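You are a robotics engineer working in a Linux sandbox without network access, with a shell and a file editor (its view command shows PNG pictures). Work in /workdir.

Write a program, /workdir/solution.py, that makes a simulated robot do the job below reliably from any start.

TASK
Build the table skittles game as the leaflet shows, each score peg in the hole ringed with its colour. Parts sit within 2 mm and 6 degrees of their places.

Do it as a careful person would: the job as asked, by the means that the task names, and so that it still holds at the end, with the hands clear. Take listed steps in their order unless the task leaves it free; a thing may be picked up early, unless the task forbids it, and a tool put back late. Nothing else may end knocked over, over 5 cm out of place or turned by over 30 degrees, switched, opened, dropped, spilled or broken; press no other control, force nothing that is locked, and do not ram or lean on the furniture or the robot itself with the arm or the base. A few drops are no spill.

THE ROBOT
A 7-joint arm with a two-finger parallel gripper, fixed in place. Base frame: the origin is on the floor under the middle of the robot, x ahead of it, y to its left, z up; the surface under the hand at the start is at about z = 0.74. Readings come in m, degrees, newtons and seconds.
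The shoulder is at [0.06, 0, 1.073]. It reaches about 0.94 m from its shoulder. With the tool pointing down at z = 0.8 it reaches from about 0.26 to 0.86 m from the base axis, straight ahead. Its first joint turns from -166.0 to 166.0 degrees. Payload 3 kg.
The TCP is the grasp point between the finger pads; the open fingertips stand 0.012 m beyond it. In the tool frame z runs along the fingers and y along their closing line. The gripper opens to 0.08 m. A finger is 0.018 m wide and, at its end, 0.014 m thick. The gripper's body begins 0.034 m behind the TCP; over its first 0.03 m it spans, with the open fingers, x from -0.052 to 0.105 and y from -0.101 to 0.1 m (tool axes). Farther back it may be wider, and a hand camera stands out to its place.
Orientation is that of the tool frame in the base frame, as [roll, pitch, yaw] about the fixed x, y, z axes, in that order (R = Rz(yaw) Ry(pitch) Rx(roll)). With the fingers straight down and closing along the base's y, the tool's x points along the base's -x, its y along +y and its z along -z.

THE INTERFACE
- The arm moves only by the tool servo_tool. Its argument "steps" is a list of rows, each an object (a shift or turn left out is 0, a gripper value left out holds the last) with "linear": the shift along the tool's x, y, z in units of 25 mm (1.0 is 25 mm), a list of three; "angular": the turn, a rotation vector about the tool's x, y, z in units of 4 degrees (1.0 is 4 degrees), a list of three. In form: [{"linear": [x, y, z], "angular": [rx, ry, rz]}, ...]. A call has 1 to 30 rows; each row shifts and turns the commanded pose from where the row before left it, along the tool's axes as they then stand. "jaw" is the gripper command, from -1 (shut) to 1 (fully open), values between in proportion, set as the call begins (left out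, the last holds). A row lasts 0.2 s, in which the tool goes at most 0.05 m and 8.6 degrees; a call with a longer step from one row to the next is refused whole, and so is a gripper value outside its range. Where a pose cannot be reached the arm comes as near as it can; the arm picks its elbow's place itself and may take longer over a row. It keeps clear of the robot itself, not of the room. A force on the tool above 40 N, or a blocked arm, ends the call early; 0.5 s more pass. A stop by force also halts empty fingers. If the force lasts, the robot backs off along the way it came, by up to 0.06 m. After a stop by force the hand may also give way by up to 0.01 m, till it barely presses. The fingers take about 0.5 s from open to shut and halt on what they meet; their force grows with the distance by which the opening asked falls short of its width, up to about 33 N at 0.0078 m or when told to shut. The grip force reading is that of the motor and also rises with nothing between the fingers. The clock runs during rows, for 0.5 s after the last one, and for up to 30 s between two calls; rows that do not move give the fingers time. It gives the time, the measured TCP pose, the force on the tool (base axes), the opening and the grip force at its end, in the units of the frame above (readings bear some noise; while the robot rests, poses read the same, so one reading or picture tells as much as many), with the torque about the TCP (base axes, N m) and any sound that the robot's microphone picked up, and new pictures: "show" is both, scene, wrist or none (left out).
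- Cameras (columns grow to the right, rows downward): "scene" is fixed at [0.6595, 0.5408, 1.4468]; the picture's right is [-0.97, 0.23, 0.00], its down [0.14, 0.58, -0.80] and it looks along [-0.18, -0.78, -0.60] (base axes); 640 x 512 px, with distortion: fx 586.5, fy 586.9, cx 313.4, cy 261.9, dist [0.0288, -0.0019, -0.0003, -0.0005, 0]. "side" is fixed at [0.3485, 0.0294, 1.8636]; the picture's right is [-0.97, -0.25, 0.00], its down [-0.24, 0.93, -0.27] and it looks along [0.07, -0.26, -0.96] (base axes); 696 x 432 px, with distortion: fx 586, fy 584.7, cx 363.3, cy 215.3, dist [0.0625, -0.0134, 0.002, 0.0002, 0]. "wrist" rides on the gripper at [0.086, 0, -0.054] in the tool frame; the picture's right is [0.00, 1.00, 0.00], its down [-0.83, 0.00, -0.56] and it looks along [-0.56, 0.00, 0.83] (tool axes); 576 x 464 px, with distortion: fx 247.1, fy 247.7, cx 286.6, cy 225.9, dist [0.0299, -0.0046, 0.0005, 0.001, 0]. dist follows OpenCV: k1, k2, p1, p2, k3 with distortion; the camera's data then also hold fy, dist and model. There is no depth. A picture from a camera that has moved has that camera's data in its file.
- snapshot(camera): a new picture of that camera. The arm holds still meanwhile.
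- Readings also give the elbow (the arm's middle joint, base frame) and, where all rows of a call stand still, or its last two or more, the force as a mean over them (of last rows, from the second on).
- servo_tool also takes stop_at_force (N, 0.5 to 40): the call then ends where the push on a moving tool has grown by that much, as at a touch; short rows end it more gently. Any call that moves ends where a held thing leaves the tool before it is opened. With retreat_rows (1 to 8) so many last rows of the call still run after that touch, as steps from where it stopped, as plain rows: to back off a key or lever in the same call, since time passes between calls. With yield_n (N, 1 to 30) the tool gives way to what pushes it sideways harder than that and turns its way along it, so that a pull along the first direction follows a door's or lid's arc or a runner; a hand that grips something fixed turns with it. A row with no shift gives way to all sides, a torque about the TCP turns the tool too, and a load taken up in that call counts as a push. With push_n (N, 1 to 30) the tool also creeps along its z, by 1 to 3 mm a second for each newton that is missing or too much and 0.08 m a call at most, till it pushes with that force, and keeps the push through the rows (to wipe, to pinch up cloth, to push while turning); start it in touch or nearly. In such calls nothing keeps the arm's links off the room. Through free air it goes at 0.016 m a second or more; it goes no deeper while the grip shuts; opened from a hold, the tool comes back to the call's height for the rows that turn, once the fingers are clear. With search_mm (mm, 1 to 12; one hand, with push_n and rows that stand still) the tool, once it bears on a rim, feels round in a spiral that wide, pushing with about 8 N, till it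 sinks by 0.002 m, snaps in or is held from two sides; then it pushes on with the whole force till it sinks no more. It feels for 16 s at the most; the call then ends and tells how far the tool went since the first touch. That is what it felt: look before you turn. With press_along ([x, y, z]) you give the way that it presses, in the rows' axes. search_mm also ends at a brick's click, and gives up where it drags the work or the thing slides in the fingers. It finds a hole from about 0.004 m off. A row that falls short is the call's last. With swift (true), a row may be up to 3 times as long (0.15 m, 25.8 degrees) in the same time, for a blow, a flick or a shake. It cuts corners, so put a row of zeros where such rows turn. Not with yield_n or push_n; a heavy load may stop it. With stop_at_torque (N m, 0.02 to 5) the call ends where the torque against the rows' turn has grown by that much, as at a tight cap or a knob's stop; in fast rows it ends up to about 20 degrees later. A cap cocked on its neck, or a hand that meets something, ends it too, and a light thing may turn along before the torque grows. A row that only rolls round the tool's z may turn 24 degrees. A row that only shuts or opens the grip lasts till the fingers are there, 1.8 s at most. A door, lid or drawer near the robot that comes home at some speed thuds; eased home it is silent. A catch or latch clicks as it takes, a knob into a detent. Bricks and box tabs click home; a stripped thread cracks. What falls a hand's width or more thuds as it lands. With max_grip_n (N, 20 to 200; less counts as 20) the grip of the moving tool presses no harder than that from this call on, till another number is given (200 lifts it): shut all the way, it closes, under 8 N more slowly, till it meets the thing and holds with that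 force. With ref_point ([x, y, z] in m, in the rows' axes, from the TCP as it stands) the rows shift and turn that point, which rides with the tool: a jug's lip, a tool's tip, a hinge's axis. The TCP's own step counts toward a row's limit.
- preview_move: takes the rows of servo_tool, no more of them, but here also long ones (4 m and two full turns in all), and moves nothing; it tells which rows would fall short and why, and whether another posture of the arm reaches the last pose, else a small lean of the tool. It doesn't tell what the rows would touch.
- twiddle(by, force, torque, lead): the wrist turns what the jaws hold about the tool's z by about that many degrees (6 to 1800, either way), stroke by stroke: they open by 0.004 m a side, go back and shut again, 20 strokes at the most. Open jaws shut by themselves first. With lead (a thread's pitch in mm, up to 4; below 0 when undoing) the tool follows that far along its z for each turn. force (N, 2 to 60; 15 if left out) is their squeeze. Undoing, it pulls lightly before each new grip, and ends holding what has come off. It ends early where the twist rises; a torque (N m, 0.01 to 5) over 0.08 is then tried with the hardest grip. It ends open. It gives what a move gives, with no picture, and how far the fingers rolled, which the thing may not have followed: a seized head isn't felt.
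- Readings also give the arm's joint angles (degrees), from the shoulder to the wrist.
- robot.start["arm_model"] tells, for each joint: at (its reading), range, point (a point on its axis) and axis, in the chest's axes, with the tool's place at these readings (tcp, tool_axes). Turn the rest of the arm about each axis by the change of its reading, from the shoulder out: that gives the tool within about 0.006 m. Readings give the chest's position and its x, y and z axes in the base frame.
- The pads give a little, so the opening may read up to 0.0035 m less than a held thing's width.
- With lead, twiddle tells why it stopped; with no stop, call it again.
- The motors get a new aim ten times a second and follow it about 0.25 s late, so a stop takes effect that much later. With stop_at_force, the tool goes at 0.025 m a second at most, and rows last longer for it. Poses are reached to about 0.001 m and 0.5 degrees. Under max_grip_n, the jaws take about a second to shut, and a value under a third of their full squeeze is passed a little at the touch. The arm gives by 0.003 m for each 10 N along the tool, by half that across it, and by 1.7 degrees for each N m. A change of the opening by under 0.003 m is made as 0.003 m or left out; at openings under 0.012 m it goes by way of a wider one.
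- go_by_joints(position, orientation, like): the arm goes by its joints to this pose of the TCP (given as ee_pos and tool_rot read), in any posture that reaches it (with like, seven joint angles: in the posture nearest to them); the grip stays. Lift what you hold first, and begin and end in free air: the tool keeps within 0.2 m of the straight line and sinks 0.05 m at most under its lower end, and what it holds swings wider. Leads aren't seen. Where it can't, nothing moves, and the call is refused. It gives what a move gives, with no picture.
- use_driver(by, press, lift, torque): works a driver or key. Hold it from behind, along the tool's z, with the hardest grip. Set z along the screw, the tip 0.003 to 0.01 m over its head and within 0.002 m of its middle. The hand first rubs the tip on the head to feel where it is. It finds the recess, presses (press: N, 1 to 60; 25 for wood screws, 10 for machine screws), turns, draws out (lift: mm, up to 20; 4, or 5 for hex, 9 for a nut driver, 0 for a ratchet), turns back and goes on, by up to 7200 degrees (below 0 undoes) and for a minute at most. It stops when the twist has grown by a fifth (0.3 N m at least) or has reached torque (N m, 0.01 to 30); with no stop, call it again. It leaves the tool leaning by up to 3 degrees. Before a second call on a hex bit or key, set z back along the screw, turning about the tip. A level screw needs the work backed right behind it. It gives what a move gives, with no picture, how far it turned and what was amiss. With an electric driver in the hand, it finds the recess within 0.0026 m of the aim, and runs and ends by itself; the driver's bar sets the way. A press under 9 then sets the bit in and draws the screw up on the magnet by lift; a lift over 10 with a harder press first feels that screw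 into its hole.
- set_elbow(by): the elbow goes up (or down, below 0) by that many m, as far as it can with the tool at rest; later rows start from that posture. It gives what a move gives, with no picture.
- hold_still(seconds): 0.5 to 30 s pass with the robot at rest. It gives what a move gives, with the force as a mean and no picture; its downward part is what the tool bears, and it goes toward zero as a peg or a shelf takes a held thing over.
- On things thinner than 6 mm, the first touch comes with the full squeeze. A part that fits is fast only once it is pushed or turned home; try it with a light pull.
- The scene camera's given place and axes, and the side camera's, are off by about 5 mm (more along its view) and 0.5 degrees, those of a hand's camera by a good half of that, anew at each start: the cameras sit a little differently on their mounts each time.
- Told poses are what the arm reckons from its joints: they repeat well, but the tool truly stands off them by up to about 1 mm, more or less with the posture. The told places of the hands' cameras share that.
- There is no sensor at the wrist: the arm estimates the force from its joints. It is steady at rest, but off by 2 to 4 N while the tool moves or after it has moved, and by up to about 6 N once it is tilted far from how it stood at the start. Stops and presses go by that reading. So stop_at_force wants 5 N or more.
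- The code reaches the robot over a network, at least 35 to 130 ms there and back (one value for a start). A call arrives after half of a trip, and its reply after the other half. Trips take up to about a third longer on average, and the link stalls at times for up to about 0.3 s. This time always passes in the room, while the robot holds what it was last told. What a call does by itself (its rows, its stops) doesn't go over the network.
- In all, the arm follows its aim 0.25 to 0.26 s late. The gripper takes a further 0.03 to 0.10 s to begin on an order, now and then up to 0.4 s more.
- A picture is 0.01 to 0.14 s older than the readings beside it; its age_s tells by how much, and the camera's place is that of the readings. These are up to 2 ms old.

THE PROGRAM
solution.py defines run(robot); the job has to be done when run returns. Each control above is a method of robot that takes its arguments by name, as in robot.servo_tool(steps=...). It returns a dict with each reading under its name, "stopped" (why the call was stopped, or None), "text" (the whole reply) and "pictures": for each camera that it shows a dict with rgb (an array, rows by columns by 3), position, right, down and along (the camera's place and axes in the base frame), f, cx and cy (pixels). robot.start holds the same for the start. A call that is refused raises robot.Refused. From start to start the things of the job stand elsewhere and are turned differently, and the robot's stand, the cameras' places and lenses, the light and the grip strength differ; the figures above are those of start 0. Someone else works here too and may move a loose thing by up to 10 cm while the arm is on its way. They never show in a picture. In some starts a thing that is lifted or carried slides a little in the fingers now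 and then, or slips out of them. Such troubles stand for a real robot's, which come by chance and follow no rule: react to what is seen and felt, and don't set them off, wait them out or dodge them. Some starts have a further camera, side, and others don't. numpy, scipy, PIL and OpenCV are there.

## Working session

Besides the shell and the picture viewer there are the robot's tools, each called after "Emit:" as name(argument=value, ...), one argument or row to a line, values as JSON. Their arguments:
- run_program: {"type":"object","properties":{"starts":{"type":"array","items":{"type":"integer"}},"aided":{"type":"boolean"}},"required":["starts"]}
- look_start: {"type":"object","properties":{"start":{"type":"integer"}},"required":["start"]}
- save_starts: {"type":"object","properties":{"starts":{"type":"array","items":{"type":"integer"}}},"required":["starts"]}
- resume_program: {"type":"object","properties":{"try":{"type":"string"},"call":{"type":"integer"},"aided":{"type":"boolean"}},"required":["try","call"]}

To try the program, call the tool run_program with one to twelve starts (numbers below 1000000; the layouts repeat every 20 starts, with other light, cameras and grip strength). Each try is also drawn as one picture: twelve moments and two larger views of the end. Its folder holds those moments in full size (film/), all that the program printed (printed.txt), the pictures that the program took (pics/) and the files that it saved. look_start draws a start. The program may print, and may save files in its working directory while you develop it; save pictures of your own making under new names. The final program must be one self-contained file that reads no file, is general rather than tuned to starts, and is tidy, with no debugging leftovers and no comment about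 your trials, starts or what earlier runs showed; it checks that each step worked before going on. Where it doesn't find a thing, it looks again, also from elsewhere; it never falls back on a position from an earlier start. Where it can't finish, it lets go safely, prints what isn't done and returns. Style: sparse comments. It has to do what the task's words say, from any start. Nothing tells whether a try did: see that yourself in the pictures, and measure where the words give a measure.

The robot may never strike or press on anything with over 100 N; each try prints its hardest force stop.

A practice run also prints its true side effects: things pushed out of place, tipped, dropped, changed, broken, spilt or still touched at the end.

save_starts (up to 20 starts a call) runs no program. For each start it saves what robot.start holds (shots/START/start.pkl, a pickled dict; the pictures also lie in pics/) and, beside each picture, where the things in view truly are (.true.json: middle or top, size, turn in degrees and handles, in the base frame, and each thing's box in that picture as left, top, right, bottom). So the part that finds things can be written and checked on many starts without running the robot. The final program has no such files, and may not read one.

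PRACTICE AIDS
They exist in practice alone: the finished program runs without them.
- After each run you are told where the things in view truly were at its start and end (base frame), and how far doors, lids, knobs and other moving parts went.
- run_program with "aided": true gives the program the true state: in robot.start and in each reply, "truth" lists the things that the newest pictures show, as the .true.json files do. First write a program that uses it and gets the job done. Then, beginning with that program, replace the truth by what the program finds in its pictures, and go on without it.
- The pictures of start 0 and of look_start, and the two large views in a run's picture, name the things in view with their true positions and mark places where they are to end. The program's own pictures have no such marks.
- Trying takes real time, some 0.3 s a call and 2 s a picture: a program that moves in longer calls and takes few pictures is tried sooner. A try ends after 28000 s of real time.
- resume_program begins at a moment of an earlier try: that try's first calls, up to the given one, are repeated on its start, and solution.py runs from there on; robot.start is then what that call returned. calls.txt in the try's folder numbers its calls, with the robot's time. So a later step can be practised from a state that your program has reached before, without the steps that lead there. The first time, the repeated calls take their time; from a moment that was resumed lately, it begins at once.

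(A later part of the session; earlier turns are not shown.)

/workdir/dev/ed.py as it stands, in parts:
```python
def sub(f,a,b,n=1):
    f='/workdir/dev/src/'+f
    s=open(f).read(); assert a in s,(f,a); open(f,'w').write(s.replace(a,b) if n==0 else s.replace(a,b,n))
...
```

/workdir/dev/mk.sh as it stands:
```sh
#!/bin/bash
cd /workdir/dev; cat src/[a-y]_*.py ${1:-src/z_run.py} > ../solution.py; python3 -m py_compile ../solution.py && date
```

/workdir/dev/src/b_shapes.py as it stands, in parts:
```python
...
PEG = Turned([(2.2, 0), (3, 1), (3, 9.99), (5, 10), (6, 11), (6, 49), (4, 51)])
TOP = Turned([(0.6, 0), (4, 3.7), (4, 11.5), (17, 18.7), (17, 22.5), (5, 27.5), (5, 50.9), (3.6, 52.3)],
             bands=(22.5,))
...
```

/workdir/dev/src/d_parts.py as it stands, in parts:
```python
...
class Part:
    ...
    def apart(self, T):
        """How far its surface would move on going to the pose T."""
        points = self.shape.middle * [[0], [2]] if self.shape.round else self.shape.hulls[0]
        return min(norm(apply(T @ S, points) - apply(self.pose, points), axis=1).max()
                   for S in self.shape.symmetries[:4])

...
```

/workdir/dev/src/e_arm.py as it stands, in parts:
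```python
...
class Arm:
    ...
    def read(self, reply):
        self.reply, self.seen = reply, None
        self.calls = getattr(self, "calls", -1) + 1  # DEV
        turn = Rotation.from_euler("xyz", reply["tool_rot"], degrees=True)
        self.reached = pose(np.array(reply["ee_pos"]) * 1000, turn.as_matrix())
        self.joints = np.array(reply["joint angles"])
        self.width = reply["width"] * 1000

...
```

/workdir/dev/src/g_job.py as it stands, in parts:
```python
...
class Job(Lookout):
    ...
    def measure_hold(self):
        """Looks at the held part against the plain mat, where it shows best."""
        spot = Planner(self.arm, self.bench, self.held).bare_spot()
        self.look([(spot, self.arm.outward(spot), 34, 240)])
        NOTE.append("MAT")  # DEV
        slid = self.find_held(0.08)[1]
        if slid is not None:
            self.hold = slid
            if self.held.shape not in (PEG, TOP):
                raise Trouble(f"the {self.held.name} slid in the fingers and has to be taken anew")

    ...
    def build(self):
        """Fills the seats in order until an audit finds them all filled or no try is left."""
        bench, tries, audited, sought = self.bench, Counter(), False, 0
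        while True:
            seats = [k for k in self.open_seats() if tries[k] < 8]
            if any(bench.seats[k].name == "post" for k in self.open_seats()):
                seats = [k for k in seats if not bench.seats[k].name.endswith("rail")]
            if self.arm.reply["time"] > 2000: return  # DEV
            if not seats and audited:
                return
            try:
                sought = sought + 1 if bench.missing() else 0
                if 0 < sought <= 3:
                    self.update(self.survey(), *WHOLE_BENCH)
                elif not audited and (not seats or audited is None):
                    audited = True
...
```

```bash
cd /workdir && cat dev/ed.py && python3 - <<'E'
exec(open('dev/ed.py').read())
sub('g_job.py','''            self.hold = slid
            if self.held.shape not in (PEG, TOP):
''','''            before, self.hold = Part(self.held.name, self.hold), slid
            if before.apart(slid) > 6 and before.shape not in (PEG, TOP):
''')
sub('g_job.py','''> 2000: return  # DEV''','''> 3500: return  # DEV''')
E
grep -n "apart(slid)" dev/src/g_job.py; cat dev/t_plan.py; dev/mk.sh
```

```text
def sub(f,a,b,n=1):
    f='/workdir/dev/src/'+f
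    s=open(f).read(); assert a in s,(f,a); open(f,'w').write(s.replace(a,b) if n==0 else s.replace(a,b,n))
def cut(f,a,b,new):
    f='/workdir/dev/src/'+f
    s=open(f).read(); i=s.index(a); j=s.index(b,i) if b else len(s); open(f,'w').write(s[:i]+new+s[j:])
251:            if before.apart(slid) > 6 and before.shape not in (PEG, TOP):
exec(open('/workdir/dev/lib.py').read())
class FakeArm(Arm):
    def __init__(s,w): s.chain=Chain(w['start']);s.frame=w['frame'];s.mount=w['mount']
def world(n):
    w=pickle.load(open(f'/workdir/surv/w{n}.pkl','rb'));b=Bench();b.leaflet=w['leaflet'];b.parts=[Part(*p) for p in w['parts']]
    b.seats=list_seats(['blue peg','red peg'])
    for p in b.parts: p.settle()
    return FakeArm(w),b
def desc(arm,st): 
    l,y=lean_and_yaw(st.tool);return 'L%d o%d c%.0f'%(norm(l),st.opening,st.cost)
if __name__=='__main__':
  for n in map(int,sys.argv[1:]):
    arm,b=world(n);t0=time.time();worst=0
    for k,seat in enumerate(b.seats):
        for tr in range(5):
            pl=[p for p in b.loose() if p.name==seat.name];t1=time.time()
            move=best_move(arm,b,pl,seat);worst=max(worst,time.time()-t1)
            if not move: print(n,k,seat.name,'NO PLAN',[(p.middle.round(),round(p.tilt)) for p in pl]);pl[0].seat=k;pl[0].pose=seat.pose;break
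            p=move.part;end=best_move.end
            if move.seat is None or move.cost>9 or move.grip.pitch: print(n,k,seat.name,p.middle.round(),'t%d'%p.tilt,'p%d'%move.grip.pitch,move.grip.pose[:3,3].round(),'|',desc(arm,move.start),'|',desc(arm,end),'%s t%d'%(end.part_pose[:2,3].round(),Part(p.name,end.part_pose).tilt) if move.seat is None else 'SEAT')
            p.pose=end.part_pose
            if move.seat is seat: p.seat=k;break
            p.settle()
    print(n,'%.0fs worst %.0f'%(time.time()-t0,worst),flush=True)
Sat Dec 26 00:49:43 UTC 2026
```

```bash
cd /workdir && (timeout 500 python3 dev/t_plan.py 0 9 15 > /tmp/p1.txt 2>&1 & timeout 500 python3 dev/t_plan.py 1 12 16 > /tmp/p2.txt 2>&1; wait); cat /tmp/p1.txt /tmp/p2.txt | cut -c1-150
```

```text
0 10s worst 2
9 3 post [-435.   76.   11.] t89 p112 [ 0.  6. 26.] | L22 o36 c5 | L21 o36 c12 [-239.   82.] t90
9 3 post [-260.   70.   20.] t90 p45 [ 0.  6. 44.] | L45 o36 c6 | L45 o36 c9 [-260.   70.] t0
9 7 short rail [-415.  -33.    7.] t80 p0 [ 0. 12. 14.] | L9 o42 c6 | L0 o42 c15 [-446. -110.] t90
9 7 short rail [-460. -110.    4.] t90 p35 [ 0. 12. 14.] | L34 o42 c8 | L54 o42 c17 [200. -64.] t90
9 7 short rail [200. -50.  84.] t90 p35 [ 0.  0. 21.] | L54 o22 c5 | L35 o22 c10 [-280.   70.] t0
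9 33s worst 8
15 2 post [-433. -147.   11.] t90 p90 [ 0.  3. 36.] | L0 o36 c1 | L0 o36 c13 [-448.  -89.] t90
15 2 post [-460. -110.   11.] t90 p45 [ 0.  6. 36.] | L45 o36 c5 | L45 o36 c10 [-220.  100.] t0
15 3 post [-439.  119.   11.] t90 p135 [-6.  0. 12.] | L44 o36 c14 | L44 o36 c35 [-339.   97.] t90
15 3 post [-360.   85.   20.] t90 p90 [-6.  0. 36.] | L0 o36 c2 | L0 o36 c15 [-381.   73.] t90
15 3 post [-360.   85.   20.] t90 p45 [-6.  0. 36.] | L45 o36 c5 | L45 o36 c9 [-220.  100.] t0
15 5 long rail [-271. -150.   26.] t0 p12 [64.  0. 21.] | L12 o14 c9 | L11 o22 c1 SEAT
15 14 skittle [  56. -183.   40.] t0 p12 [ 0.  0. 54.] | L11 o29 c1 | L11 o29 c1 SEAT
15 15 skittle [ 220. -179.   40.] t0 p25 [ 0.  0. 54.] | L24 o29 c1 | L24 o29 c1 SEAT
15 16 skittle [442. -73.   9.] t93 p78 [ 0.  8. 54.] | L15 o29 c3 | L15 o29 c12 [ 329. -110.] t93
15 16 skittle [ 360. -110.   18.] t93 p45 [ 0.  8. 54.] | L48 o29 c7 | L45 o29 c8 [440.  10.] t0
15 43s worst 10
1 1 post [-341.   26.   33.] t0 p12 [ 0.  0. 36.] | L11 o36 c0 | L11 o36 c0 SEAT
1 2 post [-268.  104.   33.] t0 p12 [ 0.  0. 36.] | L12 o36 c0 | L11 o36 c1 SEAT
1 3 post [-353.  122.   33.] t0 p35 [ 0.  0. 44.] | L35 o36 c3 | L35 o36 c2 SEAT
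1 7 short rail [-429.   35.   19.] t6 p35 [25.  0. 21.] | L40 o48 c24 | L35 o22 c10 [-380.  -65.] t0
1 16s worst 4
12 3 post [-231.  158.   11.] t90 p90 [ 0.  3. 36.] | L0 o36 c1 | L0 o36 c9 [-208.   64.] t90
12 3 post [-220.   85.   20.] t90 p45 [ 0.  6. 36.] | L45 o36 c5 | L44 o36 c7 [-220.   85.] t0
12 14 skittle [ 175. -157.   40.] t0 p25 [ 0.  0. 54.] | L24 o29 c1 | L24 o29 c1 SEAT
12 15 skittle [493.  49.   9.] t93 p90 [ 0.  3. 20.] | L3 o34 c5 | L3 o34 c11 [333. -80.] t93
12 15 skittle [360. -65.  18.] t93 p45 [ 0.  8. 54.] | L48 o29 c7 | L45 o29 c6 [380. -80.] t0
12 16 skittle [454. 102.   9.] t93 p90 [ 0.  3. 20.] | L3 o34 c6 | L3 o34 c11 [333. -80.] t93
12 16 skittle [360. -65.  18.] t93 p45 [ 0.  8. 54.] | L48 o29 c7 | L45 o29 c6 [380. -80.] t0
12 28s worst 7
16 3 post [-352.  122.   33.] t0 p12 [ 0.  0. 36.] | L12 o36 c0 | L11 o36 c0 SEAT
16 7 short rail [-420.   -5.   10.] t81 p35 [25. 10. 14.] | L32 o42 c14 | L54 o42 c16 [-380.  -96.] t89
16 7 short rail [-380. -110.   84.] t89 p35 [ 0.  0. 21.] | L54 o22 c5 | L35 o22 c7 [-460. -110.] t0
16 16 skittle [249.  86.  40.] t0 p12 [ 0.  0. 54.] | L11 o29 c0 | L11 o29 c0 SEAT
16 17 blue peg [330.  60.  39.] t0 p12 [ 0.  0. 52.] | L11 o26 c1 | L11 o21 c3 SEAT
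16 19 top [303. 132.  26.] t0 p25 [ 0.  0. 45.] | L25 o24 c2 | L24 o24 c1 SEAT
16 18s worst 7
```

Emit:
run_program(
  starts=[29,32,35,36,39,21],
)

```text
start 29: the program ran to its end; ended at 1355 s after 603 calls; force stops 0; side effects: none; picture: runs/025_start29/film.png
truly, at the start (base frame, m): skittle table middle [0.343, 0.484, 0.758], turned -45.0 degrees; corner post middle [0.094, 0.757, 0.773], turned 22.0 degrees; corner post middle [0.089, 0.846, 0.751], turned -146.0 degrees; corner post middle [0.161, 0.653, 0.773], turned -51.0 degrees; corner post middle [0.259, 0.71, 0.773], turned -83.0 degrees; long rail middle [0.046, 0.569, 0.766], turned -45.0 degrees; short rail middle [0.08, 0.653, 0.766], turned 134.0 degrees; long rail middle [0.076, 0.599, 0.766], turned -45.0 degrees; short rail middle [0.026, 0.755, 0.744], turned -137.0 degrees; small skittle middle [0.498, 0.174, 0.78], turned 102.0 degrees; small skittle middle [0.351, 0.226, 0.78], turned 92.0 degrees; small skittle middle [0.541, 0.315, 0.78], turned 77.0 degrees; small skittle middle [0.595, 0.261, 0.78], turned -71.0 degrees; king skittle middle [0.303, 0.272, 0.786], turned -156.0 degrees; small skittle middle [0.625, 0.223, 0.78], turned 126.0 degrees; small skittle middle [0.585, 0.185, 0.78], turned 115.0 degrees
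truly, at the end (base frame, m): skittle table middle [0.343, 0.485, 0.758], turned -45.0 degrees; corner post middle [0.212, 0.503, 0.781], turned -45.0 degrees; corner post middle [0.048, 0.89, 0.751], turned -141.0 degrees; corner post middle [0.326, 0.615, 0.781], turned -135.0 degrees; corner post middle [0.474, 0.467, 0.781], turned 135.0 degrees; long rail middle [0.046, 0.569, 0.766], turned -45.0 degrees; short rail middle [0.08, 0.653, 0.766], turned 134.0 degrees; long rail middle [0.076, 0.599, 0.766], turned -45.0 degrees; short rail middle [0.026, 0.755, 0.744], turned -137.0 degrees; small skittle middle [0.399, 0.467, 0.795], turned 135.0 degrees; small skittle middle [0.399, 0.428, 0.795], turned 116.0 degrees; small skittle middle [0.323, 0.467, 0.795], turned -178.0 degrees; small skittle middle [0.361, 0.429, 0.795], turned -109.0 degrees; king skittle middle [0.36, 0.466, 0.801], turned 122.0 degrees; small skittle middle [0.361, 0.505, 0.795], turned -124.0 degrees; small skittle middle [0.322, 0.429, 0.795], turned 87.0 degrees
p0 L0 aim(0.4 q0.86) t[ 0.2  0.2 -0.2] w13.6 h(0.1 0.1 -0.0 q0.89/0.88) b(0.2 -0.4 0.1|1.00 67) b(-0.0 -0.2 0.1|0.88 43) 0.7 0.4 0.4 0.4  end[-0.   0.5 -0.1] F1 b(0.2 0.2 0.0|1.00 28) sk(0.4 q0.73 m0.96)
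17 1225s blue peg [330.  60.  39.] p0 L0 aim(0.2 q0.58) t[0.  0.5 0.4] w10.7 h(0.2 0.0 0.4 q0.87/0.89) b(-0.2 0.4 -0.1|0.97 128) b(-0.0 -0.5 -0.1|0.97 112) 0.8 0.4 0.4  end[-0.5  1.1  9.8] F0 SEARCH[-0.2  0.7 -1.8] b(-0.2 0.4 0.0|0.94 111) bl(0.4 q0.78 m0.87)
18 1278s red peg [190.  60.  39.] p0 L0 aim(0.2 q0.70) t[-0.2  0.   0.3] w10.9 h(0.1 0.1 0.2 q0.87/0.86) b(0.4 0.3 0.1|0.85 136) b(-0.4 -0.2 -0.0|0.87 85) 0.2  end[ 0.1 -0.  -0.1] F1 b(0.1 0.1 -0.0|1.00 119) re(0.4 q0.57 m0.83)
19 1311s top [296. 114.  35.] p0 L0 aim(0.4 q0.64) t[-0.   0.   0.2] w9.2 h(0.1 0.1 -0.0 q0.81/0.80) b(-0.1 -0.1 -0.0|1.00 120) b(0.2 0.0 -0.0|0.98 86) 0.4 0.3  end[ 0.4  0.2 -0.3] F-0 b(-0.0 0.0 -0.0|1.00 100) to(1.0 q0.74 m0.80)
   audit b(-0.0 -0.3 0.0|0.99 406) po(1.4 q0.57 m0.82) po(0.4 q0.56 m0.74) po(1.1 q0.54 m0.76) ki(0.7 q0.80 m0.94) sk(0.5 q0.47 m0.79) sk(0.8 q0.52 m0.82) sk(0.7 q0.48 m0.80) sk(0.2 q0.48 m0.82) sk(0.5 q0.45 m0.84) sk(0.2 q0.34 m0.77) sk(0.5 q0.42 m0.84) sk(0.3 q0.49 m0.82) bl(1.9 q0.51 m0.76) re(1.2 q0.49 m0.86) to(0.8 q0.72 m0.81)

Not in place: post, long rail, long rail, short rail, short rail
--------------------------------------------------------------------------------------------------------------------------------------------------------------------------------------------------------------------------------------------------------------------------------------------------------------------------------------------------------------------------------------------------------------------------------------------------------------------------------------------------------------------------------------------------------------------------------------------------------------------------------------------------------------------------------------------------------------------------------------------------------------------------------------------------------------------------------------------------------------------------------------------------------------------------------------------------------------------------------------------------------------------------------------------------------------------------------------------------------------------------------------------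 time 1355.2 ['post', 'long rail', 'long rail', 'short rail', 'short rail']

start 32: the program ran to its end; ended at 1745 s after 872 calls; force stops 0; side effects: none; picture: runs/025_start32/film.png
truly, at the start (base frame, m): skittle table middle [0.414, -0.272, 0.758], turned -135.0 degrees; corner post middle [0.759, -0.058, 0.773], turned 173.0 degrees; corner post middle [0.723, -0.083, 0.773], turned -142.0 degrees; corner post middle [0.62, -0.084, 0.773], turned -94.0 degrees; corner post middle [0.69, -0.221, 0.751], turned 36.0 degrees; long rail middle [0.499, 0.025, 0.766], turned -135.0 degrees; short rail middle [0.707, -0.003, 0.763], turned 42.0 degrees; long rail middle [0.528, -0.005, 0.766], turned -135.0 degrees; short rail middle [0.588, -0.064, 0.766], turned -135.0 degrees; small skittle middle [0.066, -0.536, 0.771], turned -57.0 degrees; small skittle middle [0.224, -0.351, 0.78], turned -135.0 degrees; small skittle middle [0.165, -0.665, 0.749], turned 144.0 degrees; small skittle middle [0.099, -0.656, 0.749], turned -74.0 degrees; king skittle middle [0.254, -0.374, 0.786], turned 54.0 degrees; small skittle middle [0.08, -0.416, 0.78], turned 34.0 degrees; small skittle middle [0.066, -0.375, 0.78], turned 67.0 degrees
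truly, at the end (base frame, m): skittle table middle [0.414, -0.272, 0.758], turned -135.0 degrees; corner post middle [0.396, -0.404, 0.781], turned 45.0 degrees; corner post middle [0.544, -0.255, 0.781], turned 135.0 degrees; corner post middle [0.432, -0.142, 0.781], turned -135.0 degrees; corner post middle [0.283, -0.29, 0.781], turned -45.0 degrees; long rail middle [0.358, -0.216, 0.781], turned -135.0 degrees; short rail middle [0.488, -0.198, 0.781], turned 135.0 degrees; long rail middle [0.471, -0.329, 0.781], turned -135.0 degrees; short rail middle [0.34, -0.347, 0.781], turned 135.0 degrees; small skittle middle [0.434, -0.252, 0.795], turned -152.0 degrees; small skittle middle [0.358, -0.252, 0.795], turned -97.0 degrees; small skittle middle [0.358, -0.328, 0.795], turned -95.0 degrees; small skittle middle [0.396, -0.328, 0.795], turned 61.0 degrees; king skittle middle [0.396, -0.29, 0.801], turned -86.0 degrees; small skittle middle [0.434, -0.289, 0.795], turned -81.0 degrees; small skittle middle [0.434, -0.328, 0.795], turned 122.0 degrees
[380. -65.  40.] p0 L0 aim(0.1 q0.63) t[ 0.3 -0.2 -0.4] w13.4 h(0.0 -0.1 0.1 q0.80/0.79) b(-0.3 -0.4 0.1|1.00 45) b(-0.2 0.2 0.0|0.66 9) 0.6 0.7 0.5 0.5 0.4  end[-0.1  0.1 -0.3] F0 b(0.0 0.0 0.0|0.00 0) sk(0.4 q0.50 m0.83)
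17 1620s blue peg [330.  60.  39.] p0 L0 aim(0.4 q0.81) t[ 0.5 -0.3  0. ] w10.6 h(0.2 0.0 0.3 q0.89/0.88) b(0.5 0.2 -0.1|0.85 119) b(-0.1 -0.2 -0.0|0.69 47) 0.5 0.7 0.2  end[ 0.3  0.2 -0. ] F4 b(0.0 0.1 0.0|1.00 85) bl(0.4 q0.31 m0.67)
18 1659s red peg [190.  60.  39.] p0 L0 aim(0.3 q0.76) t[-0.4  0.2  0.1] w10.6 h(-0.1 -0.2 0.1 q0.87/0.91) b(-0.4 0.3 0.0|0.97 101) b(0.2 -0.3 0.0|0.98 82) 0.8 0.7 0.8 0.4 0.3  end[-0.2  0.1  0.5] F-2 b(0.1 -0.2 -0.0|0.99 78) re(0.5 q0.62 m0.83)
19 1696s top [242. 112.  35.] p0 L0 aim(0.7 q0.57) t[ 0.4 -0.   0.5] w9.1 h(0.3 0.2 0.0 q0.60/0.65) b(0.2 0.4 0.1|1.00 104) b(-0.2 0.1 0.0|0.96 73) 0.4 0.1  end[-0.5 -0.  -0.6] F0 b(-0.2 -0.2 -0.1|0.97 92) to(0.8 q0.63 m0.80)
   audit b(0.2 0.2 0.1|0.99 293) lo(0.9 q0.63 m0.78) sh(0.9 q0.54 m0.85) sh(0.5 q0.69 m0.80) po(0.4 q0.56 m0.77) po(0.5 q0.61 m0.78) po(0.7 q0.54 m0.76) ki(0.4 q0.81 m0.96) sk(0.8 q0.63 m0.88) sk(1.1 q0.54 m0.85) sk(0.9 q0.42 m0.80) sk(0.4 q0.48 m0.78) sk(0.6 q0.52 m0.83) sk(0.8 q0.49 m0.87) sk(0.6 q0.40 m0.84) sk(0.9 q0.44 m0.86) bl(0.9 q0.43 m0.67) re(0.5 q0.49 m0.78) to(0.7 q0.63 m0.78) po(0.6 q0.61 m0.76) lo(0.9 q0.68 m0.87)

The game is built.
--------------------------------------------------------------------------------------------------------------------------------------------------------------------------------------------------------------------------------------------------------------------------------------------------------------------------------------------------------------------------------------------------------------------------------------------------------------------------------------------------------------------------------------------------------------------------------------------------------------------------------------------------------------------------------------------------------------------------------------------------------------------------------------------------------------------------------------------------------------------------------------------------------------------------------------------------------------------------------------------------------------------------------------------------------------------------------------------------------------------------------------------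 time 1745.2 []

start 35: the program ran to its end; ended at 1398 s after 670 calls; force stops 0; side effects: none; picture: runs/025_start35/film.png
truly, at the start (base frame, m): skittle table middle [0.535, 0.2, 0.758], turned -90.0 degrees; corner post middle [0.508, 0.541, 0.773], turned -173.0 degrees; corner post middle [0.654, 0.639, 0.751], turned 174.0 degrees; corner post middle [0.388, 0.633, 0.751], turned -175.0 degrees; corner post middle [0.657, 0.486, 0.773], turned -108.0 degrees; long rail middle [0.385, 0.47, 0.766], turned -90.0 degrees; short rail middle [0.543, 0.456, 0.763], turned -87.0 degrees; long rail middle [0.427, 0.47, 0.766], turned -90.0 degrees; short rail middle [0.359, 0.494, 0.763], turned 95.0 degrees; small skittle middle [0.462, -0.099, 0.78], turned 60.0 degrees; small skittle middle [0.49, -0.014, 0.78], turned -48.0 degrees; small skittle middle [0.566, -0.024, 0.78], turned 122.0 degrees; small skittle middle [0.527, -0.182, 0.78], turned 145.0 degrees; king skittle middle [0.655, 0.024, 0.786], turned -145.0 degrees; small skittle middle [0.356, -0.02, 0.78], turned 77.0 degrees; small skittle middle [0.341, -0.166, 0.771], turned -75.0 degrees
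truly, at the end (base frame, m): skittle table middle [0.531, 0.203, 0.758], turned -90.0 degrees; corner post middle [0.611, 0.308, 0.781], turned -180.0 degrees; corner post middle [0.452, 0.097, 0.781], turned 0.0 degrees; corner post middle [0.451, 0.307, 0.781], turned -89.0 degrees; corner post middle [0.612, 0.098, 0.781], turned 90.0 degrees; long rail middle [0.451, 0.202, 0.781], turned -90.0 degrees; short rail middle [0.531, 0.308, 0.781], turned -180.0 degrees; long rail middle [0.612, 0.203, 0.781], turned -90.0 degrees; short rail middle [0.532, 0.098, 0.781], turned 0.0 degrees; small skittle middle [0.477, 0.177, 0.795], turned 133.0 degrees; small skittle middle [0.558, 0.205, 0.795], turned -4.0 degrees; small skittle middle [0.504, 0.205, 0.795], turned 161.0 degrees; small skittle middle [0.531, 0.232, 0.795], turned -123.0 degrees; king skittle middle [0.531, 0.178, 0.801], turned -38.0 degrees; small skittle middle [0.559, 0.151, 0.795], turned -14.0 degrees; small skittle middle [0.585, 0.178, 0.795], turned 122.0 degrees
.  31.] p0 L0 aim(0.2 q0.68) t[-0.2  0.1  0.2] w14.0 h(-0.4 -0.4 -0.2 q0.76/0.76) b(0.1 0.5 0.0|0.93 57) b(-0.3 -0.5 -0.1|0.70 10) 0.8 0.6 0.6 0.6 0.2  end[-0.2 -0.1 -0.1] F1 b(0.0 0.0 0.0|0.00 0) sk(0.8 q0.42 m0.75)
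17 1271s blue peg [330.  60.  39.] p0 L0 aim(0.4 q0.77) t[-0.5 -0.2 -0.2] w10.7 h(0.1 0.1 0.2 q0.85/0.86) b(-0.2 -0.5 -0.1|0.86 119) b(0.2 -0.1 -0.0|0.62 39) 0.4 0.1  end[-0.4  0.6  0.2] F-1 b(-0.3 0.4 -0.0|1.00 90) bl(0.3 q0.31 m0.63)
18 1312s red peg [190.  60.  38.] p0 L0 aim(0.1 q0.80) t[-0.   0.1 -0.6] w10.7 h(-0.1 -0.2 0.2 q0.82/0.89) b(0.1 -0.5 0.1|1.00 105) b(-0.1 0.6 -0.0|0.93 40) 0.5 0.2  end[ 0.1  0.2 -0.1] F-1 b(0.2 -0.4 0.1|1.00 53) re(0.7 q0.54 m0.69)
19 1346s top [315.  -3.  35.] p0 L0 aim(0.2 q0.70) t[-0.4 -0.2  0.4] w9.2 h(-0.0 -0.0 0.0 q0.61/0.64) b(0.1 0.3 -0.1|1.00 101) b(-0.4 -0.3 0.0|0.98 107) 0.4 0.5 0.5 0.5 0.3  end[-0.1  0.2 -0.3] F-1 b(0.2 0.1 -0.1|0.98 89) to(0.9 q0.67 m0.87)
   audit b(-0.1 -0.0 0.0|1.00 303) lo(1.0 q0.71 m0.89) lo(0.7 q0.71 m0.86) sh(1.6 q0.62 m0.83) sh(1.2 q0.74 m0.84) po(0.8 q0.57 m0.80) po(0.5 q0.60 m0.77) po(0.5 q0.57 m0.76) po(0.9 q0.59 m0.75) ki(0.3 q0.89 m0.98) sk(0.7 q0.58 m0.88) sk(0.6 q0.50 m0.91) sk(0.6 q0.52 m0.85) sk(0.6 q0.51 m0.86) sk(0.3 q0.41 m0.80) sk(0.8 q0.56 m0.88) sk(0.5 q0.35 m0.81) sk(0.6 q0.44 m0.73) bl(0.5 q0.46 m0.71) re(0.9 q0.53 m0.75) to(0.4 q0.61 m0.76)

The game is built.
--------------------------------------------------------------------------------------------------------------------------------------------------------------------------------------------------------------------------------------------------------------------------------------------------------------------------------------------------------------------------------------------------------------------------------------------------------------------------------------------------------------------------------------------------------------------------------------------------------------------------------------------------------------------------------------------------------------------------------------------------------------------------------------------------------------------------------------------------------------------------------------------------------------------------------------------------------------------------------------------------------------------------------------------------------------------------------------------------------------------------------------------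 time 1397.8 []

start 36: the program ran to its end; ended at 1225 s after 610 calls; force stops 0; side effects: none; picture: runs/025_start36/film.png
truly, at the start (base frame, m): skittle table middle [0.587, 0.382, 0.758], turned -46.0 degrees; corner post middle [0.372, 0.622, 0.773], turned -38.0 degrees; corner post middle [0.208, 0.514, 0.773], turned -150.0 degrees; corner post middle [0.416, 0.606, 0.773], turned -120.0 degrees; corner post middle [0.432, 0.722, 0.773], turned 119.0 degrees; long rail middle [0.292, 0.473, 0.766], turned -46.0 degrees; short rail middle [0.353, 0.532, 0.766], turned -46.0 degrees; long rail middle [0.323, 0.502, 0.766], turned -46.0 degrees; short rail middle [0.294, 0.682, 0.75], turned 70.0 degrees; small skittle middle [0.77, 0.004, 0.78], turned 145.0 degrees; small skittle middle [0.54, 0.173, 0.78], turned 110.0 degrees; small skittle middle [0.703, 0.086, 0.78], turned 69.0 degrees; small skittle middle [0.841, 0.11, 0.78], turned 176.0 degrees; king skittle middle [0.723, 0.258, 0.786], turned 81.0 degrees; small skittle middle [0.822, 0.262, 0.78], turned -90.0 degrees; small skittle middle [0.722, -0.023, 0.78], turned 101.0 degrees
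truly, at the end (base frame, m): skittle table middle [0.588, 0.383, 0.758], turned -46.0 degrees; corner post middle [0.718, 0.362, 0.781], turned 134.0 degrees; corner post middle [0.458, 0.403, 0.781], turned -46.0 degrees; corner post middle [0.573, 0.514, 0.781], turned -136.0 degrees; corner post middle [0.603, 0.251, 0.781], turned 44.0 degrees; long rail middle [0.531, 0.327, 0.781], turned 134.0 degrees; short rail middle [0.516, 0.459, 0.781], turned -136.0 degrees; long rail middle [0.646, 0.438, 0.781], turned 134.0 degrees; short rail middle [0.661, 0.307, 0.781], turned 44.0 degrees; small skittle middle [0.644, 0.402, 0.795], turned 118.0 degrees; small skittle middle [0.643, 0.363, 0.795], turned 38.0 degrees; small skittle middle [0.567, 0.403, 0.795], turned -43.0 degrees; small skittle middle [0.606, 0.402, 0.795], turned 97.0 degrees; king skittle middle [0.605, 0.364, 0.801], turned 90.0 degrees; small skittle middle [0.642, 0.326, 0.795], turned 1.0 degrees; small skittle middle [0.604, 0.326, 0.795], turned -87.0 degrees
-0.0|1.00 75) sk(0.5 q0.54 m0.80)
17 1077s blue peg [330.  60.  39.] p12 L11 aim(0.3 q0.73) t[ 0.2  0.3 -0.4] w10.8 h(0.2 0.3 -0.0 q0.88/0.85) b(0.6 -0.0 -0.0|1.00 81) b(-0.2 -0.1 -0.0|0.96 92) 0.3  end[ 0.   0.3 10.3] F-1 SEARCH[ 0.   1.1 -2. ] b(-0.1 -0.1 -0.1|1.00 83) bl(1.4 q0.56 m0.64)
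   posture [ 6.  2.  4. -0.  0.  1.] [ 26.  51.  -5.  72.   4.  58. -53.] [ 22.  52.   0.  70.  -0.  59. -52.] [ 22.  52.   1.  70.  -1.  59. -52.]
18 1128s red peg [190.  60.  39.] p0 L0 aim(0.1 q0.75) t[-0.6 -0.3 -0.2] w10.8 h(-0.0 -0.0 0.1 q0.86/0.87) b(0.2 -0.0 0.1|1.00 98) b(0.2 0.1 -0.0|0.96 80) 0.6 0.7 0.7 0.6 0.8 0.8 0.6 0.5  end[0.  0.4 0.1] F1 b(-0.2 -0.1 -0.1|1.00 85) re(0.3 q0.58 m0.77)
19 1171s top [303. 132.  26.] p25 L24 aim(0.3 q0.72) t[0.5 0.3 0.6] w9.2 h(0.0 0.1 -0.1 q0.73/0.53) b(0.3 0.2 -0.0|1.00 104) b(0.0 -0.0 0.1|0.86 99) 0.7 0.5 0.5 0.2  end[-0.3 -0.4 -0.3] F-0 b(-0.2 0.1 0.0|1.00 69) to(1.0 q0.65 m0.79)
   audit b(-0.0 -0.1 -0.1|1.00 295) lo(0.5 q0.68 m0.83) sh(0.7 q0.63 m0.81) sh(0.6 q0.56 m0.81) po(1.1 q0.53 m0.70) po(0.5 q0.62 m0.78) po(1.3 q0.57 m0.80) po(0.7 q0.57 m0.74) ki(0.6 q0.75 m0.94) sk(0.7 q0.55 m0.86) sk(1.0 q0.60 m0.84) sk(0.8 q0.59 m0.83) sk(0.8 q0.53 m0.81) sk(0.7 q0.69 m0.91) sk(0.6 q0.53 m0.82) sk(0.6 q0.53 m0.85) sk(0.9 q0.57 m0.83) bl(1.3 q0.49 m0.70) re(1.8 q0.34 m0.62) to(0.9 q0.65 m0.80) lo(1.0 q0.63 m0.85)

The game is built.
--------------------------------------------------------------------------------------------------------------------------------------------------------------------------------------------------------------------------------------------------------------------------------------------------------------------------------------------------------------------------------------------------------------------------------------------------------------------------------------------------------------------------------------------------------------------------------------------------------------------------------------------------------------------------------------------------------------------------------------------------------------------------------------------------------------------------------------------------------------------------------------------------------------------------------------------------------------------------------------------------------------------------------------------------------------------------------------------------------------------------------------------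 time 1225.4 []

start 39: the program ran to its end; ended at 1493 s after 689 calls; force stops 1, the hardest at 40 N; side effects: none; picture: runs/025_start39/film.png
truly, at the start (base frame, m): skittle table middle [0.308, 0.449, 0.758], turned -45.0 degrees; corner post middle [0.139, 0.706, 0.773], turned 64.0 degrees; corner post middle [-0.034, 0.712, 0.751], turned -148.0 degrees; corner post middle [0.037, 0.812, 0.751], turned 177.0 degrees; corner post middle [0.197, 0.733, 0.773], turned -167.0 degrees; long rail middle [0.011, 0.534, 0.766], turned -45.0 degrees; short rail middle [0.07, 0.593, 0.766], turned -45.0 degrees; long rail middle [0.04, 0.564, 0.766], turned -45.0 degrees; short rail middle [0.113, 0.657, 0.763], turned -34.0 degrees; small skittle middle [0.487, 0.278, 0.78], turned -109.0 degrees; small skittle middle [0.121, 0.383, 0.78], turned -67.0 degrees; small skittle middle [0.586, 0.104, 0.771], turned 12.0 degrees; small skittle middle [0.524, 0.108, 0.78], turned 82.0 degrees; king skittle middle [0.511, 0.381, 0.786], turned -6.0 degrees; small skittle middle [0.401, 0.131, 0.78], turned -18.0 degrees; small skittle middle [0.417, 0.194, 0.78], turned 117.0 degrees
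truly, at the end (base frame, m): skittle table middle [0.308, 0.449, 0.758], turned -45.0 degrees; corner post middle [0.439, 0.432, 0.781], turned 135.0 degrees; corner post middle [0.177, 0.467, 0.781], turned -45.0 degrees; corner post middle [0.326, 0.318, 0.781], turned 45.0 degrees; corner post middle [0.29, 0.58, 0.781], turned -135.0 degrees; long rail middle [0.252, 0.393, 0.781], turned -45.0 degrees; short rail middle [0.234, 0.524, 0.781], turned 45.0 degrees; long rail middle [0.365, 0.506, 0.781], turned -45.0 degrees; short rail middle [0.382, 0.375, 0.781], turned -135.0 degrees; small skittle middle [0.288, 0.431, 0.795], turned 150.0 degrees; small skittle middle [0.363, 0.47, 0.795], turned -43.0 degrees; small skittle middle [0.287, 0.47, 0.795], turned -119.0 degrees; small skittle middle [0.325, 0.469, 0.795], turned -176.0 degrees; king skittle middle [0.325, 0.431, 0.801], turned 54.0 degrees; small skittle middle [0.325, 0.393, 0.795], turned 92.0 degrees; small skittle middle [0.287, 0.393, 0.795], turned -149.0 degrees
319s skittle [380. -64.  40.] p0 L0 aim(0.9 q0.59) t[-0.2 -0.2 -0.6] w13.7 h(0.1 0.1 0.0 q0.67/0.71) b(0.3 0.2 0.0|0.91 53) b(-0.2 -0.2 -0.1|0.71 8) 0.1  end[-0.3  0.8 -0. ] F-1 b(0.0 0.0 0.0|0.00 0) sk(0.7 q0.36 m0.70)
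17 1355s blue peg [330.  60.  39.] p0 L0 aim(0.5 q0.80) t[ 0.  -0.2 -0.2] w10.7 h(-0.1 -0.0 -0.1 q0.90/0.89) b(-0.3 0.2 -0.1|0.84 117) b(0.0 -0.3 0.0|0.60 40) 0.1  end[0.3 0.7 0.1] F-1 b(0.1 -0.1 -0.1|1.00 87) bl(0.6 q0.30 m0.67)
18 1400s red peg [190.  60.  39.] p0 L0 aim(0.6 q0.72) t[-0.   0.1 -0.1] w10.7 h(-0.1 -0.1 -0.1 q0.75/0.79) b(-0.1 0.2 0.1|1.00 107) b(0.4 0.1 0.1|0.92 94) 0.5 0.6 0.4 0.3  end[ 0.1  0.3 -0.1] F-1 b(-0.2 -0.1 -0.1|0.91 97) re(0.2 q0.64 m0.78)
19 1440s top [282. 133.  26.] p0 L0 aim(0.6 q0.60) t[0.2 0.  0.1] w9.2 h(0.3 0.2 0.1 q0.61/0.61) b(0.2 0.1 0.0|0.98 103) b(-0.0 -0.3 -0.0|0.93 70) 0.8 0.7 0.7 0.5 0.2  end[-0.5  0.3 -0.5] F-1 b(-0.2 0.1 0.0|0.95 93) to(0.6 q0.62 m0.77)
   audit b(-0.3 0.1 -0.0|0.97 294) lo(0.9 q0.69 m0.85) lo(1.0 q0.73 m0.88) sh(0.7 q0.70 m0.81) sh(1.0 q0.63 m0.89) po(0.8 q0.53 m0.73) po(0.6 q0.56 m0.75) po(0.5 q0.51 m0.80) ki(0.8 q0.81 m0.96) sk(0.5 q0.45 m0.76) sk(0.2 q0.45 m0.81) sk(0.3 q0.39 m0.64) sk(0.5 q0.56 m0.82) sk(0.5 q0.48 m0.79) sk(0.6 q0.46 m0.78) sk(0.7 q0.42 m0.76) sk(0.9 q0.35 m0.70) bl(1.4 q0.43 m0.68) re(0.9 q0.47 m0.72) to(0.4 q0.67 m0.79) po(0.8 q0.47 m0.66)

The game is built.
--------------------------------------------------------------------------------------------------------------------------------------------------------------------------------------------------------------------------------------------------------------------------------------------------------------------------------------------------------------------------------------------------------------------------------------------------------------------------------------------------------------------------------------------------------------------------------------------------------------------------------------------------------------------------------------------------------------------------------------------------------------------------------------------------------------------------------------------------------------------------------------------------------------------------------------------------------------------------------------------------------------------------------------------------------------------------------------------------------------------------------------------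 time 1492.5 []

start 21: the program ran to its end; ended at 1156 s after 568 calls; force stops 0; side effects: none; picture: runs/025_start21/film.png
truly, at the start (base frame, m): skittle table middle [0.585, 0.25, 0.758], turned -90.0 degrees; corner post middle [0.611, 0.591, 0.773], turned 160.0 degrees; corner post middle [0.53, 0.608, 0.773], turned 91.0 degrees; corner post middle [0.689, 0.518, 0.773], turned -160.0 degrees; corner post middle [0.707, 0.603, 0.773], turned -141.0 degrees; long rail middle [0.435, 0.52, 0.766], turned -90.0 degrees; short rail middle [0.62, 0.679, 0.759], turned -32.0 degrees; long rail middle [0.477, 0.52, 0.766], turned -90.0 degrees; short rail middle [0.561, 0.52, 0.766], turned -90.0 degrees; small skittle middle [0.405, -0.091, 0.78], turned 104.0 degrees; small skittle middle [0.526, 0.072, 0.78], turned -151.0 degrees; small skittle middle [0.504, -0.062, 0.78], turned -59.0 degrees; small skittle middle [0.62, -0.045, 0.78], turned -3.0 degrees; king skittle middle [0.679, 0.048, 0.786], turned -60.0 degrees; small skittle middle [0.548, -0.194, 0.771], turned 110.0 degrees; small skittle middle [0.406, -0.138, 0.78], turned 174.0 degrees
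truly, at the end (base frame, m): skittle table middle [0.584, 0.25, 0.758], turned -90.0 degrees; corner post middle [0.505, 0.355, 0.781], turned -89.0 degrees; corner post middle [0.665, 0.355, 0.781], turned 180.0 degrees; corner post middle [0.664, 0.145, 0.781], turned 90.0 degrees; corner post middle [0.504, 0.146, 0.781], turned 0.0 degrees; long rail middle [0.504, 0.251, 0.781], turned -90.0 degrees; short rail middle [0.584, 0.146, 0.781], turned 0.0 degrees; long rail middle [0.665, 0.25, 0.781], turned -90.0 degrees; short rail middle [0.585, 0.356, 0.781], turned 180.0 degrees; small skittle middle [0.585, 0.171, 0.795], turned -84.0 degrees; small skittle middle [0.531, 0.225, 0.795], turned 98.0 degrees; small skittle middle [0.638, 0.225, 0.795], turned 7.0 degrees; small skittle middle [0.557, 0.252, 0.795], turned 90.0 degrees; king skittle middle [0.584, 0.225, 0.801], turned 170.0 degrees; small skittle middle [0.611, 0.252, 0.795], turned 18.0 degrees; small skittle middle [0.612, 0.198, 0.795], turned -4.0 degrees
b(0.2 0.1 0.0|0.98 55) b(-0.0 -0.2 -0.0|0.50 8) 0.3 0.2  end[-0.2  0.1 -0.1] F-0 b(0.0 0.0 0.0|0.00 0) sk(0.2 q0.67 m0.88)
17 1015s blue peg [330.  60.  39.] p0 L0 aim(0.0 q0.78) t[ 0.  -0.2 -0.7] w10.6 h(0.1 0.1 0.3 q0.84/0.91) b(-0.1 -0.4 0.0|1.00 119) b(0.4 0.1 -0.0|0.92 24) 0.6 0.4 0.4 0.5 0.5  end[-0.4  0.1 -0.2] F2 b(-0.1 0.1 0.1|1.00 60) bl(0.2 q0.31 m0.71)
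18 1060s red peg [190.  60.  38.] p0 L0 aim(0.1 q0.80) t[0.1 0.  0. ] w10.8 h(0.2 0.1 0.2 q0.79/0.85) b(0.1 0.2 -0.1|1.00 104) b(-0.2 -0.1 -0.1|0.89 27) 0.6 0.7 0.5 0.7 0.5 0.1  end[-0.1 -0.   9.9] F0 [stopped in row 3: it sank and bears again, or is held from t] SEARCH[ 0.3 -0.1 -0.3] b(0.3 -0.1 0.0|1.00 54) re(0.5 q0.47 m0.73)
19 1100s top [ 383. -117.   35.] p0 L0 aim(0.7 q0.68) t[-0.7 -0.4  0.5] w9.2 h(0.5 0.4 -0.0 q0.66/0.67) b(-0.5 -0.3 0.0|0.99 99) b(0.1 0.2 0.1|0.99 83) 0.4 0.6 0.0  end[-0.3  0.2 -0.9] F0 b(0.2 -0.2 0.0|1.00 87) to(1.0 q0.61 m0.81)
   audit b(-0.1 0.3 0.0|1.00 303) lo(0.4 q0.69 m0.88) lo(1.0 q0.71 m0.90) sh(1.1 q0.68 m0.86) sh(0.6 q0.64 m0.85) po(0.4 q0.65 m0.77) po(0.5 q0.58 m0.78) po(0.8 q0.66 m0.81) po(0.8 q0.64 m0.81) ki(0.3 q0.92 m0.97) sk(0.5 q0.53 m0.89) sk(1.2 q0.56 m0.83) sk(0.6 q0.62 m0.92) sk(0.6 q0.59 m0.90) sk(0.5 q0.68 m0.94) sk(0.5 q0.61 m0.89) sk(0.7 q0.62 m0.90) sk(1.0 q0.62 m0.89) bl(0.7 q0.54 m0.86) re(0.4 q0.50 m0.81) to(0.7 q0.64 m0.81)

The game is built.
--------------------------------------------------------------------------------------------------------------------------------------------------------------------------------------------------------------------------------------------------------------------------------------------------------------------------------------------------------------------------------------------------------------------------------------------------------------------------------------------------------------------------------------------------------------------------------------------------------------------------------------------------------------------------------------------------------------------------------------------------------------------------------------------------------------------------------------------------------------------------------------------------------------------------------------------------------------------------------------------------------------------------------------------------------------------------------------------------------------------------------------------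 time 1155.5 []
```

```bash
cd /workdir && python3 dev/show.py 025_start29 025_start32 025_start35 025_start36 025_start39 025_start21
```

```text
== 025_start29
 found [('short rail', ([-416., -33., 4]), 90, 0.79), ('short rail', ([-306., -67., 26]), 2, 0.73), ('post', ([-435., 76., 11]), 90, 0.73)] {}
Trouble: the fingers did not close squarely on the post.
3 308s post [-436 76 11] p112 L22
 lost post [-435.61 76.25 11 ] 0.0014049151304070648
 found [('post', ([-489., 76., 11]), 90, 0.81)] {}
 inspect post [-489 76 11] t90.0 q0.77 moved 0.2 sure 0.30
 lost post [-493.06 51.52 11 ] 0.05894056724999846
 found [('post', ([-489., 76., 11]), 90, 0.82)] {}
aim(0.5 q0.83) DRAG[-4 -25] touch-0.0 F[-2 2 3] F[-1 -0 1]
 lost post [-501.36 54.28 11 ] 0.028993217411493525
 found [('post', ([-491., 77., 11]), 90, 0.85)] {}
aim(0.3 q0.84) DRAG[-12 -22] touch-0.0 F[-0 -0 2] F[-1 1 2]
 lost post [-495.24 52.5 11 ] 0.05968241194004018
 found [('post', ([-491., 77., 11]), 90, 0.83)] {}
aim(0.4 q0.82) DRAG[-4 -25] touch-0.0 F[1 1 2] F[0 -1 1]
 lost post [-495.69 52.73 11 ] 0.053793856534836634
 found [('post', ([-491., 78., 11]), 90, 0.85)] {}
aim(0.4 q0.79) DRAG[-4 -25] touch-1.1 F[-0 0 2] F[-1 1 1]
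 lost post [-486.84 53.36 11 ] 0.06383949510063212
 found [('post', ([-488., 79., 11]), 90, 0.83)] {}
aim(0.4 q0.78) DRAG[4 -25] touch-0.0 F[-1 1 2] F[-2 0 1]
 lost post [-500.18 57.21 11 ] 0.036668471575287354
 found [('post', ([-490., 81., 11]), 90, 0.83)] {}
aim(0.3 q0.82) DRAG[-12 -22] touch-0.4 F[-1 1 1] F[-0 -1 1]
 lost post [-503.01 59.05 11 ] 0.05722350107238968
 found [('post', ([-495., 78., 11]), 90, 0.83)] {}
aim(0.6 q0.80) DRAG[-12 -22] touch-0.1 F[-0 -0 2] F[0 1 2]
17 1225s blue peg [330 60 39] p0 L0 0.4 end[-0.5 1.1 9.8] SEARCH[-0.2 0.7 -1.8]
Not in place: post, long rail, long rail, short rail, short rail
 time 1355.2 ['post', 'long rail', 'long rail', 'short rail', 'short rail']
== 025_start32
 found [('post', ([-231., 159., 11]), 90, 0.75), ('skittle', ([454., 101., 9]), 94, 0.76), ('skittle', ([493., 49., 9]), 94, 0.74)] {}
1 181s post [-396 93 33] p0 L0 0.4 end[-0.2 0.3 9.6] SEARCH[0 0.1 0.3]
2 238s post [-279 13 33] p0 L0 0.4 end[0.2 0.2 8.9] SEARCH[0.1 0.6 0.3]
3 302s post [-231 159 11] p90 L0 down-0.1
 TRAVEL stopped in row 5: the held thing left the tool [-6.64 -0.19 -15.13 -0.2 -0.24 148.06] [-20 56.3 5.7 57.9 -4.9 111 -31.6] [-16.75 54.04 0 61.77 -1.29 108.98 -181.7 ]
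Trouble: stopped in row 5: the held thing left the tool.
3 356s post [-220 86 20] p45 L45 [stopped in row 5: the held thing left the tool; the commande]
 found [('post', ([-272., 59., 20]), 90, 0.76)] {}
 inspect post [-272 59 20] t90.0 q0.73 moved 22.2 sure 0.70
3 472s post [-272 59 20] p90 L0 down-0.5
 TRAVEL stopped in row 5: the held thing left the tool [-6.34 -0.56 -15.65 -0.02 0.11 -179.68] [-16 56 -1.2 58.1 -0.5 110.7 -1.8] [-16.75 54.04 0 61.79 -1.3 109.06 -181.7 ]
Trouble: stopped in row 5: the held thing left the tool.
3 526s post [-221 85 20] p45 L45 [stopped in row 5: the held thing left the tool; the commande]
 found [('post', ([-254., 81., 20]), 90, 0.65)] {}
 inspect post [-254 81 20] t90.0 q0.75 moved 22.2 sure 0.41
3 643s post [-254 81 20] p90 L0 down-0.3
 inspect post [-220 85 20] t90.0 q0.78 moved 0.6 sure 0.25
3 697s post [-220 85 20] p45 L44 down-0.0
 TRAVEL stopped in row 4: the held thing left the tool [-269.48 70.24 21.86 -0.12 0 -0.15] [1.2 9.1 1.9 149 -0.2 21.8 -41.8] [-35.92 -3.77 0 162.25 0.54 21.46 -81.38]
Trouble: stopped in row 4: the held thing left the tool.
5 845s long rail [-270 -150 26] p0 L0 [stopped in row 4: the held thing left the tool; the commande]
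 found [('long rail', ([-271., -150., 26]), 0, 0.67)] {}
14 1254s skittle [175 -157 40] p25 L25
15 1329s skittle [494 49 9] p90 L3 h(-0.2 -0.1 0.1 q0.12/0.41) down-0.2
 inspect skittle [361 -68 18] t93.8 q0.73 moved 4.8
15 1392s skittle [361 -68 18] p45 L48 down0.5
16 1484s skittle [454 101 9] p90 L3 down0.0
16 1544s skittle [360 -64 18] p45 L48 down0.5
The game is built.
 time 1745.2 []
== 025_start35
 found [('post', ([-433., -146., 11]), 90, 0.72), ('post', ([-439., 119., 11]), 90, 0.64), ('post', ([-340., -24., 33]), 0, 0.31), ('skittle', ([441., -73., 9]), 94, 0.66)] {}
 inspect post [-341 -27 33] t0.0 q0.54 moved 20.0 sure 1.04
2 256s post [-433 -147 11] p90 L0 down0.1
2 314s post [-461 -110 11] p45 L44 down-0.1
2 372s post [-220 100 33] p0 L0 0.4 end[0.1 -0.1 9.3] SEARCH[-2.1 -4.9 -0.1] b(-0.2 0.4 0.0|0.10 126) b(-3.0 -4.0 0.3|0.96 152)
 posture [-3 -1 5 1 0 1] [58 67 -14 46 2 59 53] [52 65 0 49 -13 58 57] [52 65 -0 49 -12 58 57]
3 465s post [-439 119 11] p135 L45 down-0.1
3 522s post [-360 85 20] p90 L0 down-0.2
3 578s post [-220 86 20] p55 L34 aim(0.8 q0.24) down-0.4
5 708s long rail [-271 -149 26] p0 L0 aim(1.9 q0.46)
14 1029s skittle [56 -183 40] p12 L11
15 1063s skittle [220 -179 40] p25 L24
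16 1128s skittle [442 -73 9] p78 L15 down-0.1
16 1184s skittle [358 -110 18] p45 L48 down0.7
The game is built.
 time 1397.8 []
== 025_start36
 found [('short rail', ([-419., -5., 11]), 82, 0.73)] {}
3 303s post [-352 122 33] p12 L11
 TRAVEL stopped in row 6: the held thing left the tool [-98.33 25.7 0.91 0.15 -0.4 -0 ] [46.4 18.3 -1.5 129.6 1.4 32 -90.1] [34.96 22.42 0 122.66 -0.18 34.97 -98.8 ]
Trouble: stopped in row 6: the held thing left the tool.
5 381s long rail [-270 -150 26] p0 L0 [stopped in row 6: the held thing left the tool; the commande]
 found [('long rail', ([-144., -113., 20]), 13, 0.52)] {}
 inspect long rail [-146 -116 24] t3.5 q0.54 moved 9.5
 shifted long rail [-145.92 -116.11 24.17] [-148.77 -116.59 25.52] 3.803006747530707 0.6312854089689209
5 495s long rail [-149 -117 26] p0 L4 aim(2.2 q0.49) h(-0.0 -0.5 1.2 q0.76/0.75) 0.4 end[0.2 0.2 -2.5]
 posture [0 -0 -0 0 -0 0] [102 40 -26 111 47 4 -33] [67 35 0 110 -52 5 45] [68 35 -1 110 -50 5 44]
7 614s short rail [-419 -5 11] p35 L32 SLID(-2.2 1.4 -0.7 q0.58/0.84) MAT SLID(-1.0 0.5 -0.5 q0.59/0.88) down0.0
7 690s short rail [-379 -109 84] p35 L55 down-0.1
16 1043s skittle [249 86 40] p12 L11
17 1077s blue peg [330 60 39] p12 L11 0.3 end[0 0.3 10.3] SEARCH[0 1.1 -2 ]
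 posture [6 2 4 -0 0 1] [26 51 -5 72 4 58 -53] [22 52 0 70 -0 59 -52] [22 52 1 70 -1 59 -52]
19 1171s top [303 132 26] p25 L24
The game is built.
 time 1225.4 []
== 025_start39
 found [('post', ([-428., -56., 11]), 90, 0.61), ('post', ([-448., 65., 11]), 90, 0.63), ('skittle', ([348., 187., 9]), 94, 0.59)] {}
1 191s post [-301 62 33] p0 L0 0.4 end[-0.3 0.6 9.4] SEARCH[-0.2 0.1 0.1]
 inspect post [-428 -55 11] t90.0 q0.63 moved 0.6 sure 0.22
2 279s post [-428 -55 11] p90 L0 down0.3
2 335s post [-460 -65 11] p45 L45 down-0.4
Trouble: the way to the post was blocked.
3 465s post [-448 66 11] p112 L21 t[-8 -0.4 -17 ]
 lost post [-447.93 65.78 11 ] 8.723062057266028e-05
 found [('post', ([-492., 39., 11]), 90, 0.62)] {}
3 558s post [-492 39 11] p112 L21 down-0.0
3 616s post [-459 -64 11] p45 L44 down-0.3
15 1098s skittle [201 -181 40] p12 L11
Trouble: the fingers did not close squarely on the skittle.
16 1154s skittle [348 187 9] p90 L3 
16 1223s skittle [348 187 9] p90 L3 down-0.1
16 1280s skittle [360 -65 18] p45 L48 down0.5
The game is built.
 time 1492.5 []
== 025_start21
 found [('short rail', ([-428., 35., 19]), 7, 0.82)] {}
1 197s post [-268 104 33] p12 L12
2 231s post [-341 26 33] p12 L11
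3 291s post [-353 122 33] p35 L34 0.4 end[0.1 0.4 9.1] SEARCH[0.1 -1.2 0.1]
 posture [-1 -5 3 -0 0 1] [35 37 18 98 -14 47 -29] [51 34 0 100 0 46 -39] [50 34 2 100 -1 46 -38]
 inspect short rail [-428 34 20] t10.3 q0.73 moved 2.4
7 482s short rail [-428 34 20] p35 L39 SLID(-6.6 18.0 7.3 q0.58/0.76) MAT down1.4
Trouble: the short rail slid in the fingers and has to be taken anew.
7 527s short rail [-380 -65 23] p0 L0 0.3 end[0.2 0.1 37.1] SEARCH[-0.6 1 16.2] MAT SLID(3.0 2.0 9.1 q0.22/0.68) down-2.1
 doubt short rail [-280.15 69.35 23 ] [0.68] aim(3.0 q0.54)
 inspect short rail [-268 69 23] t0.0 q0.74 moved 11.8
7 634s short rail [-268 69 23] p0 L0 aim(3.0 q0.54)
18 1060s red peg [190 60 38] p0 L0 0.1 end[-0.1 -0 9.9] SEARCH[0.3 -0.1 -0.3]
The game is built.
 time 1155.5 []
```

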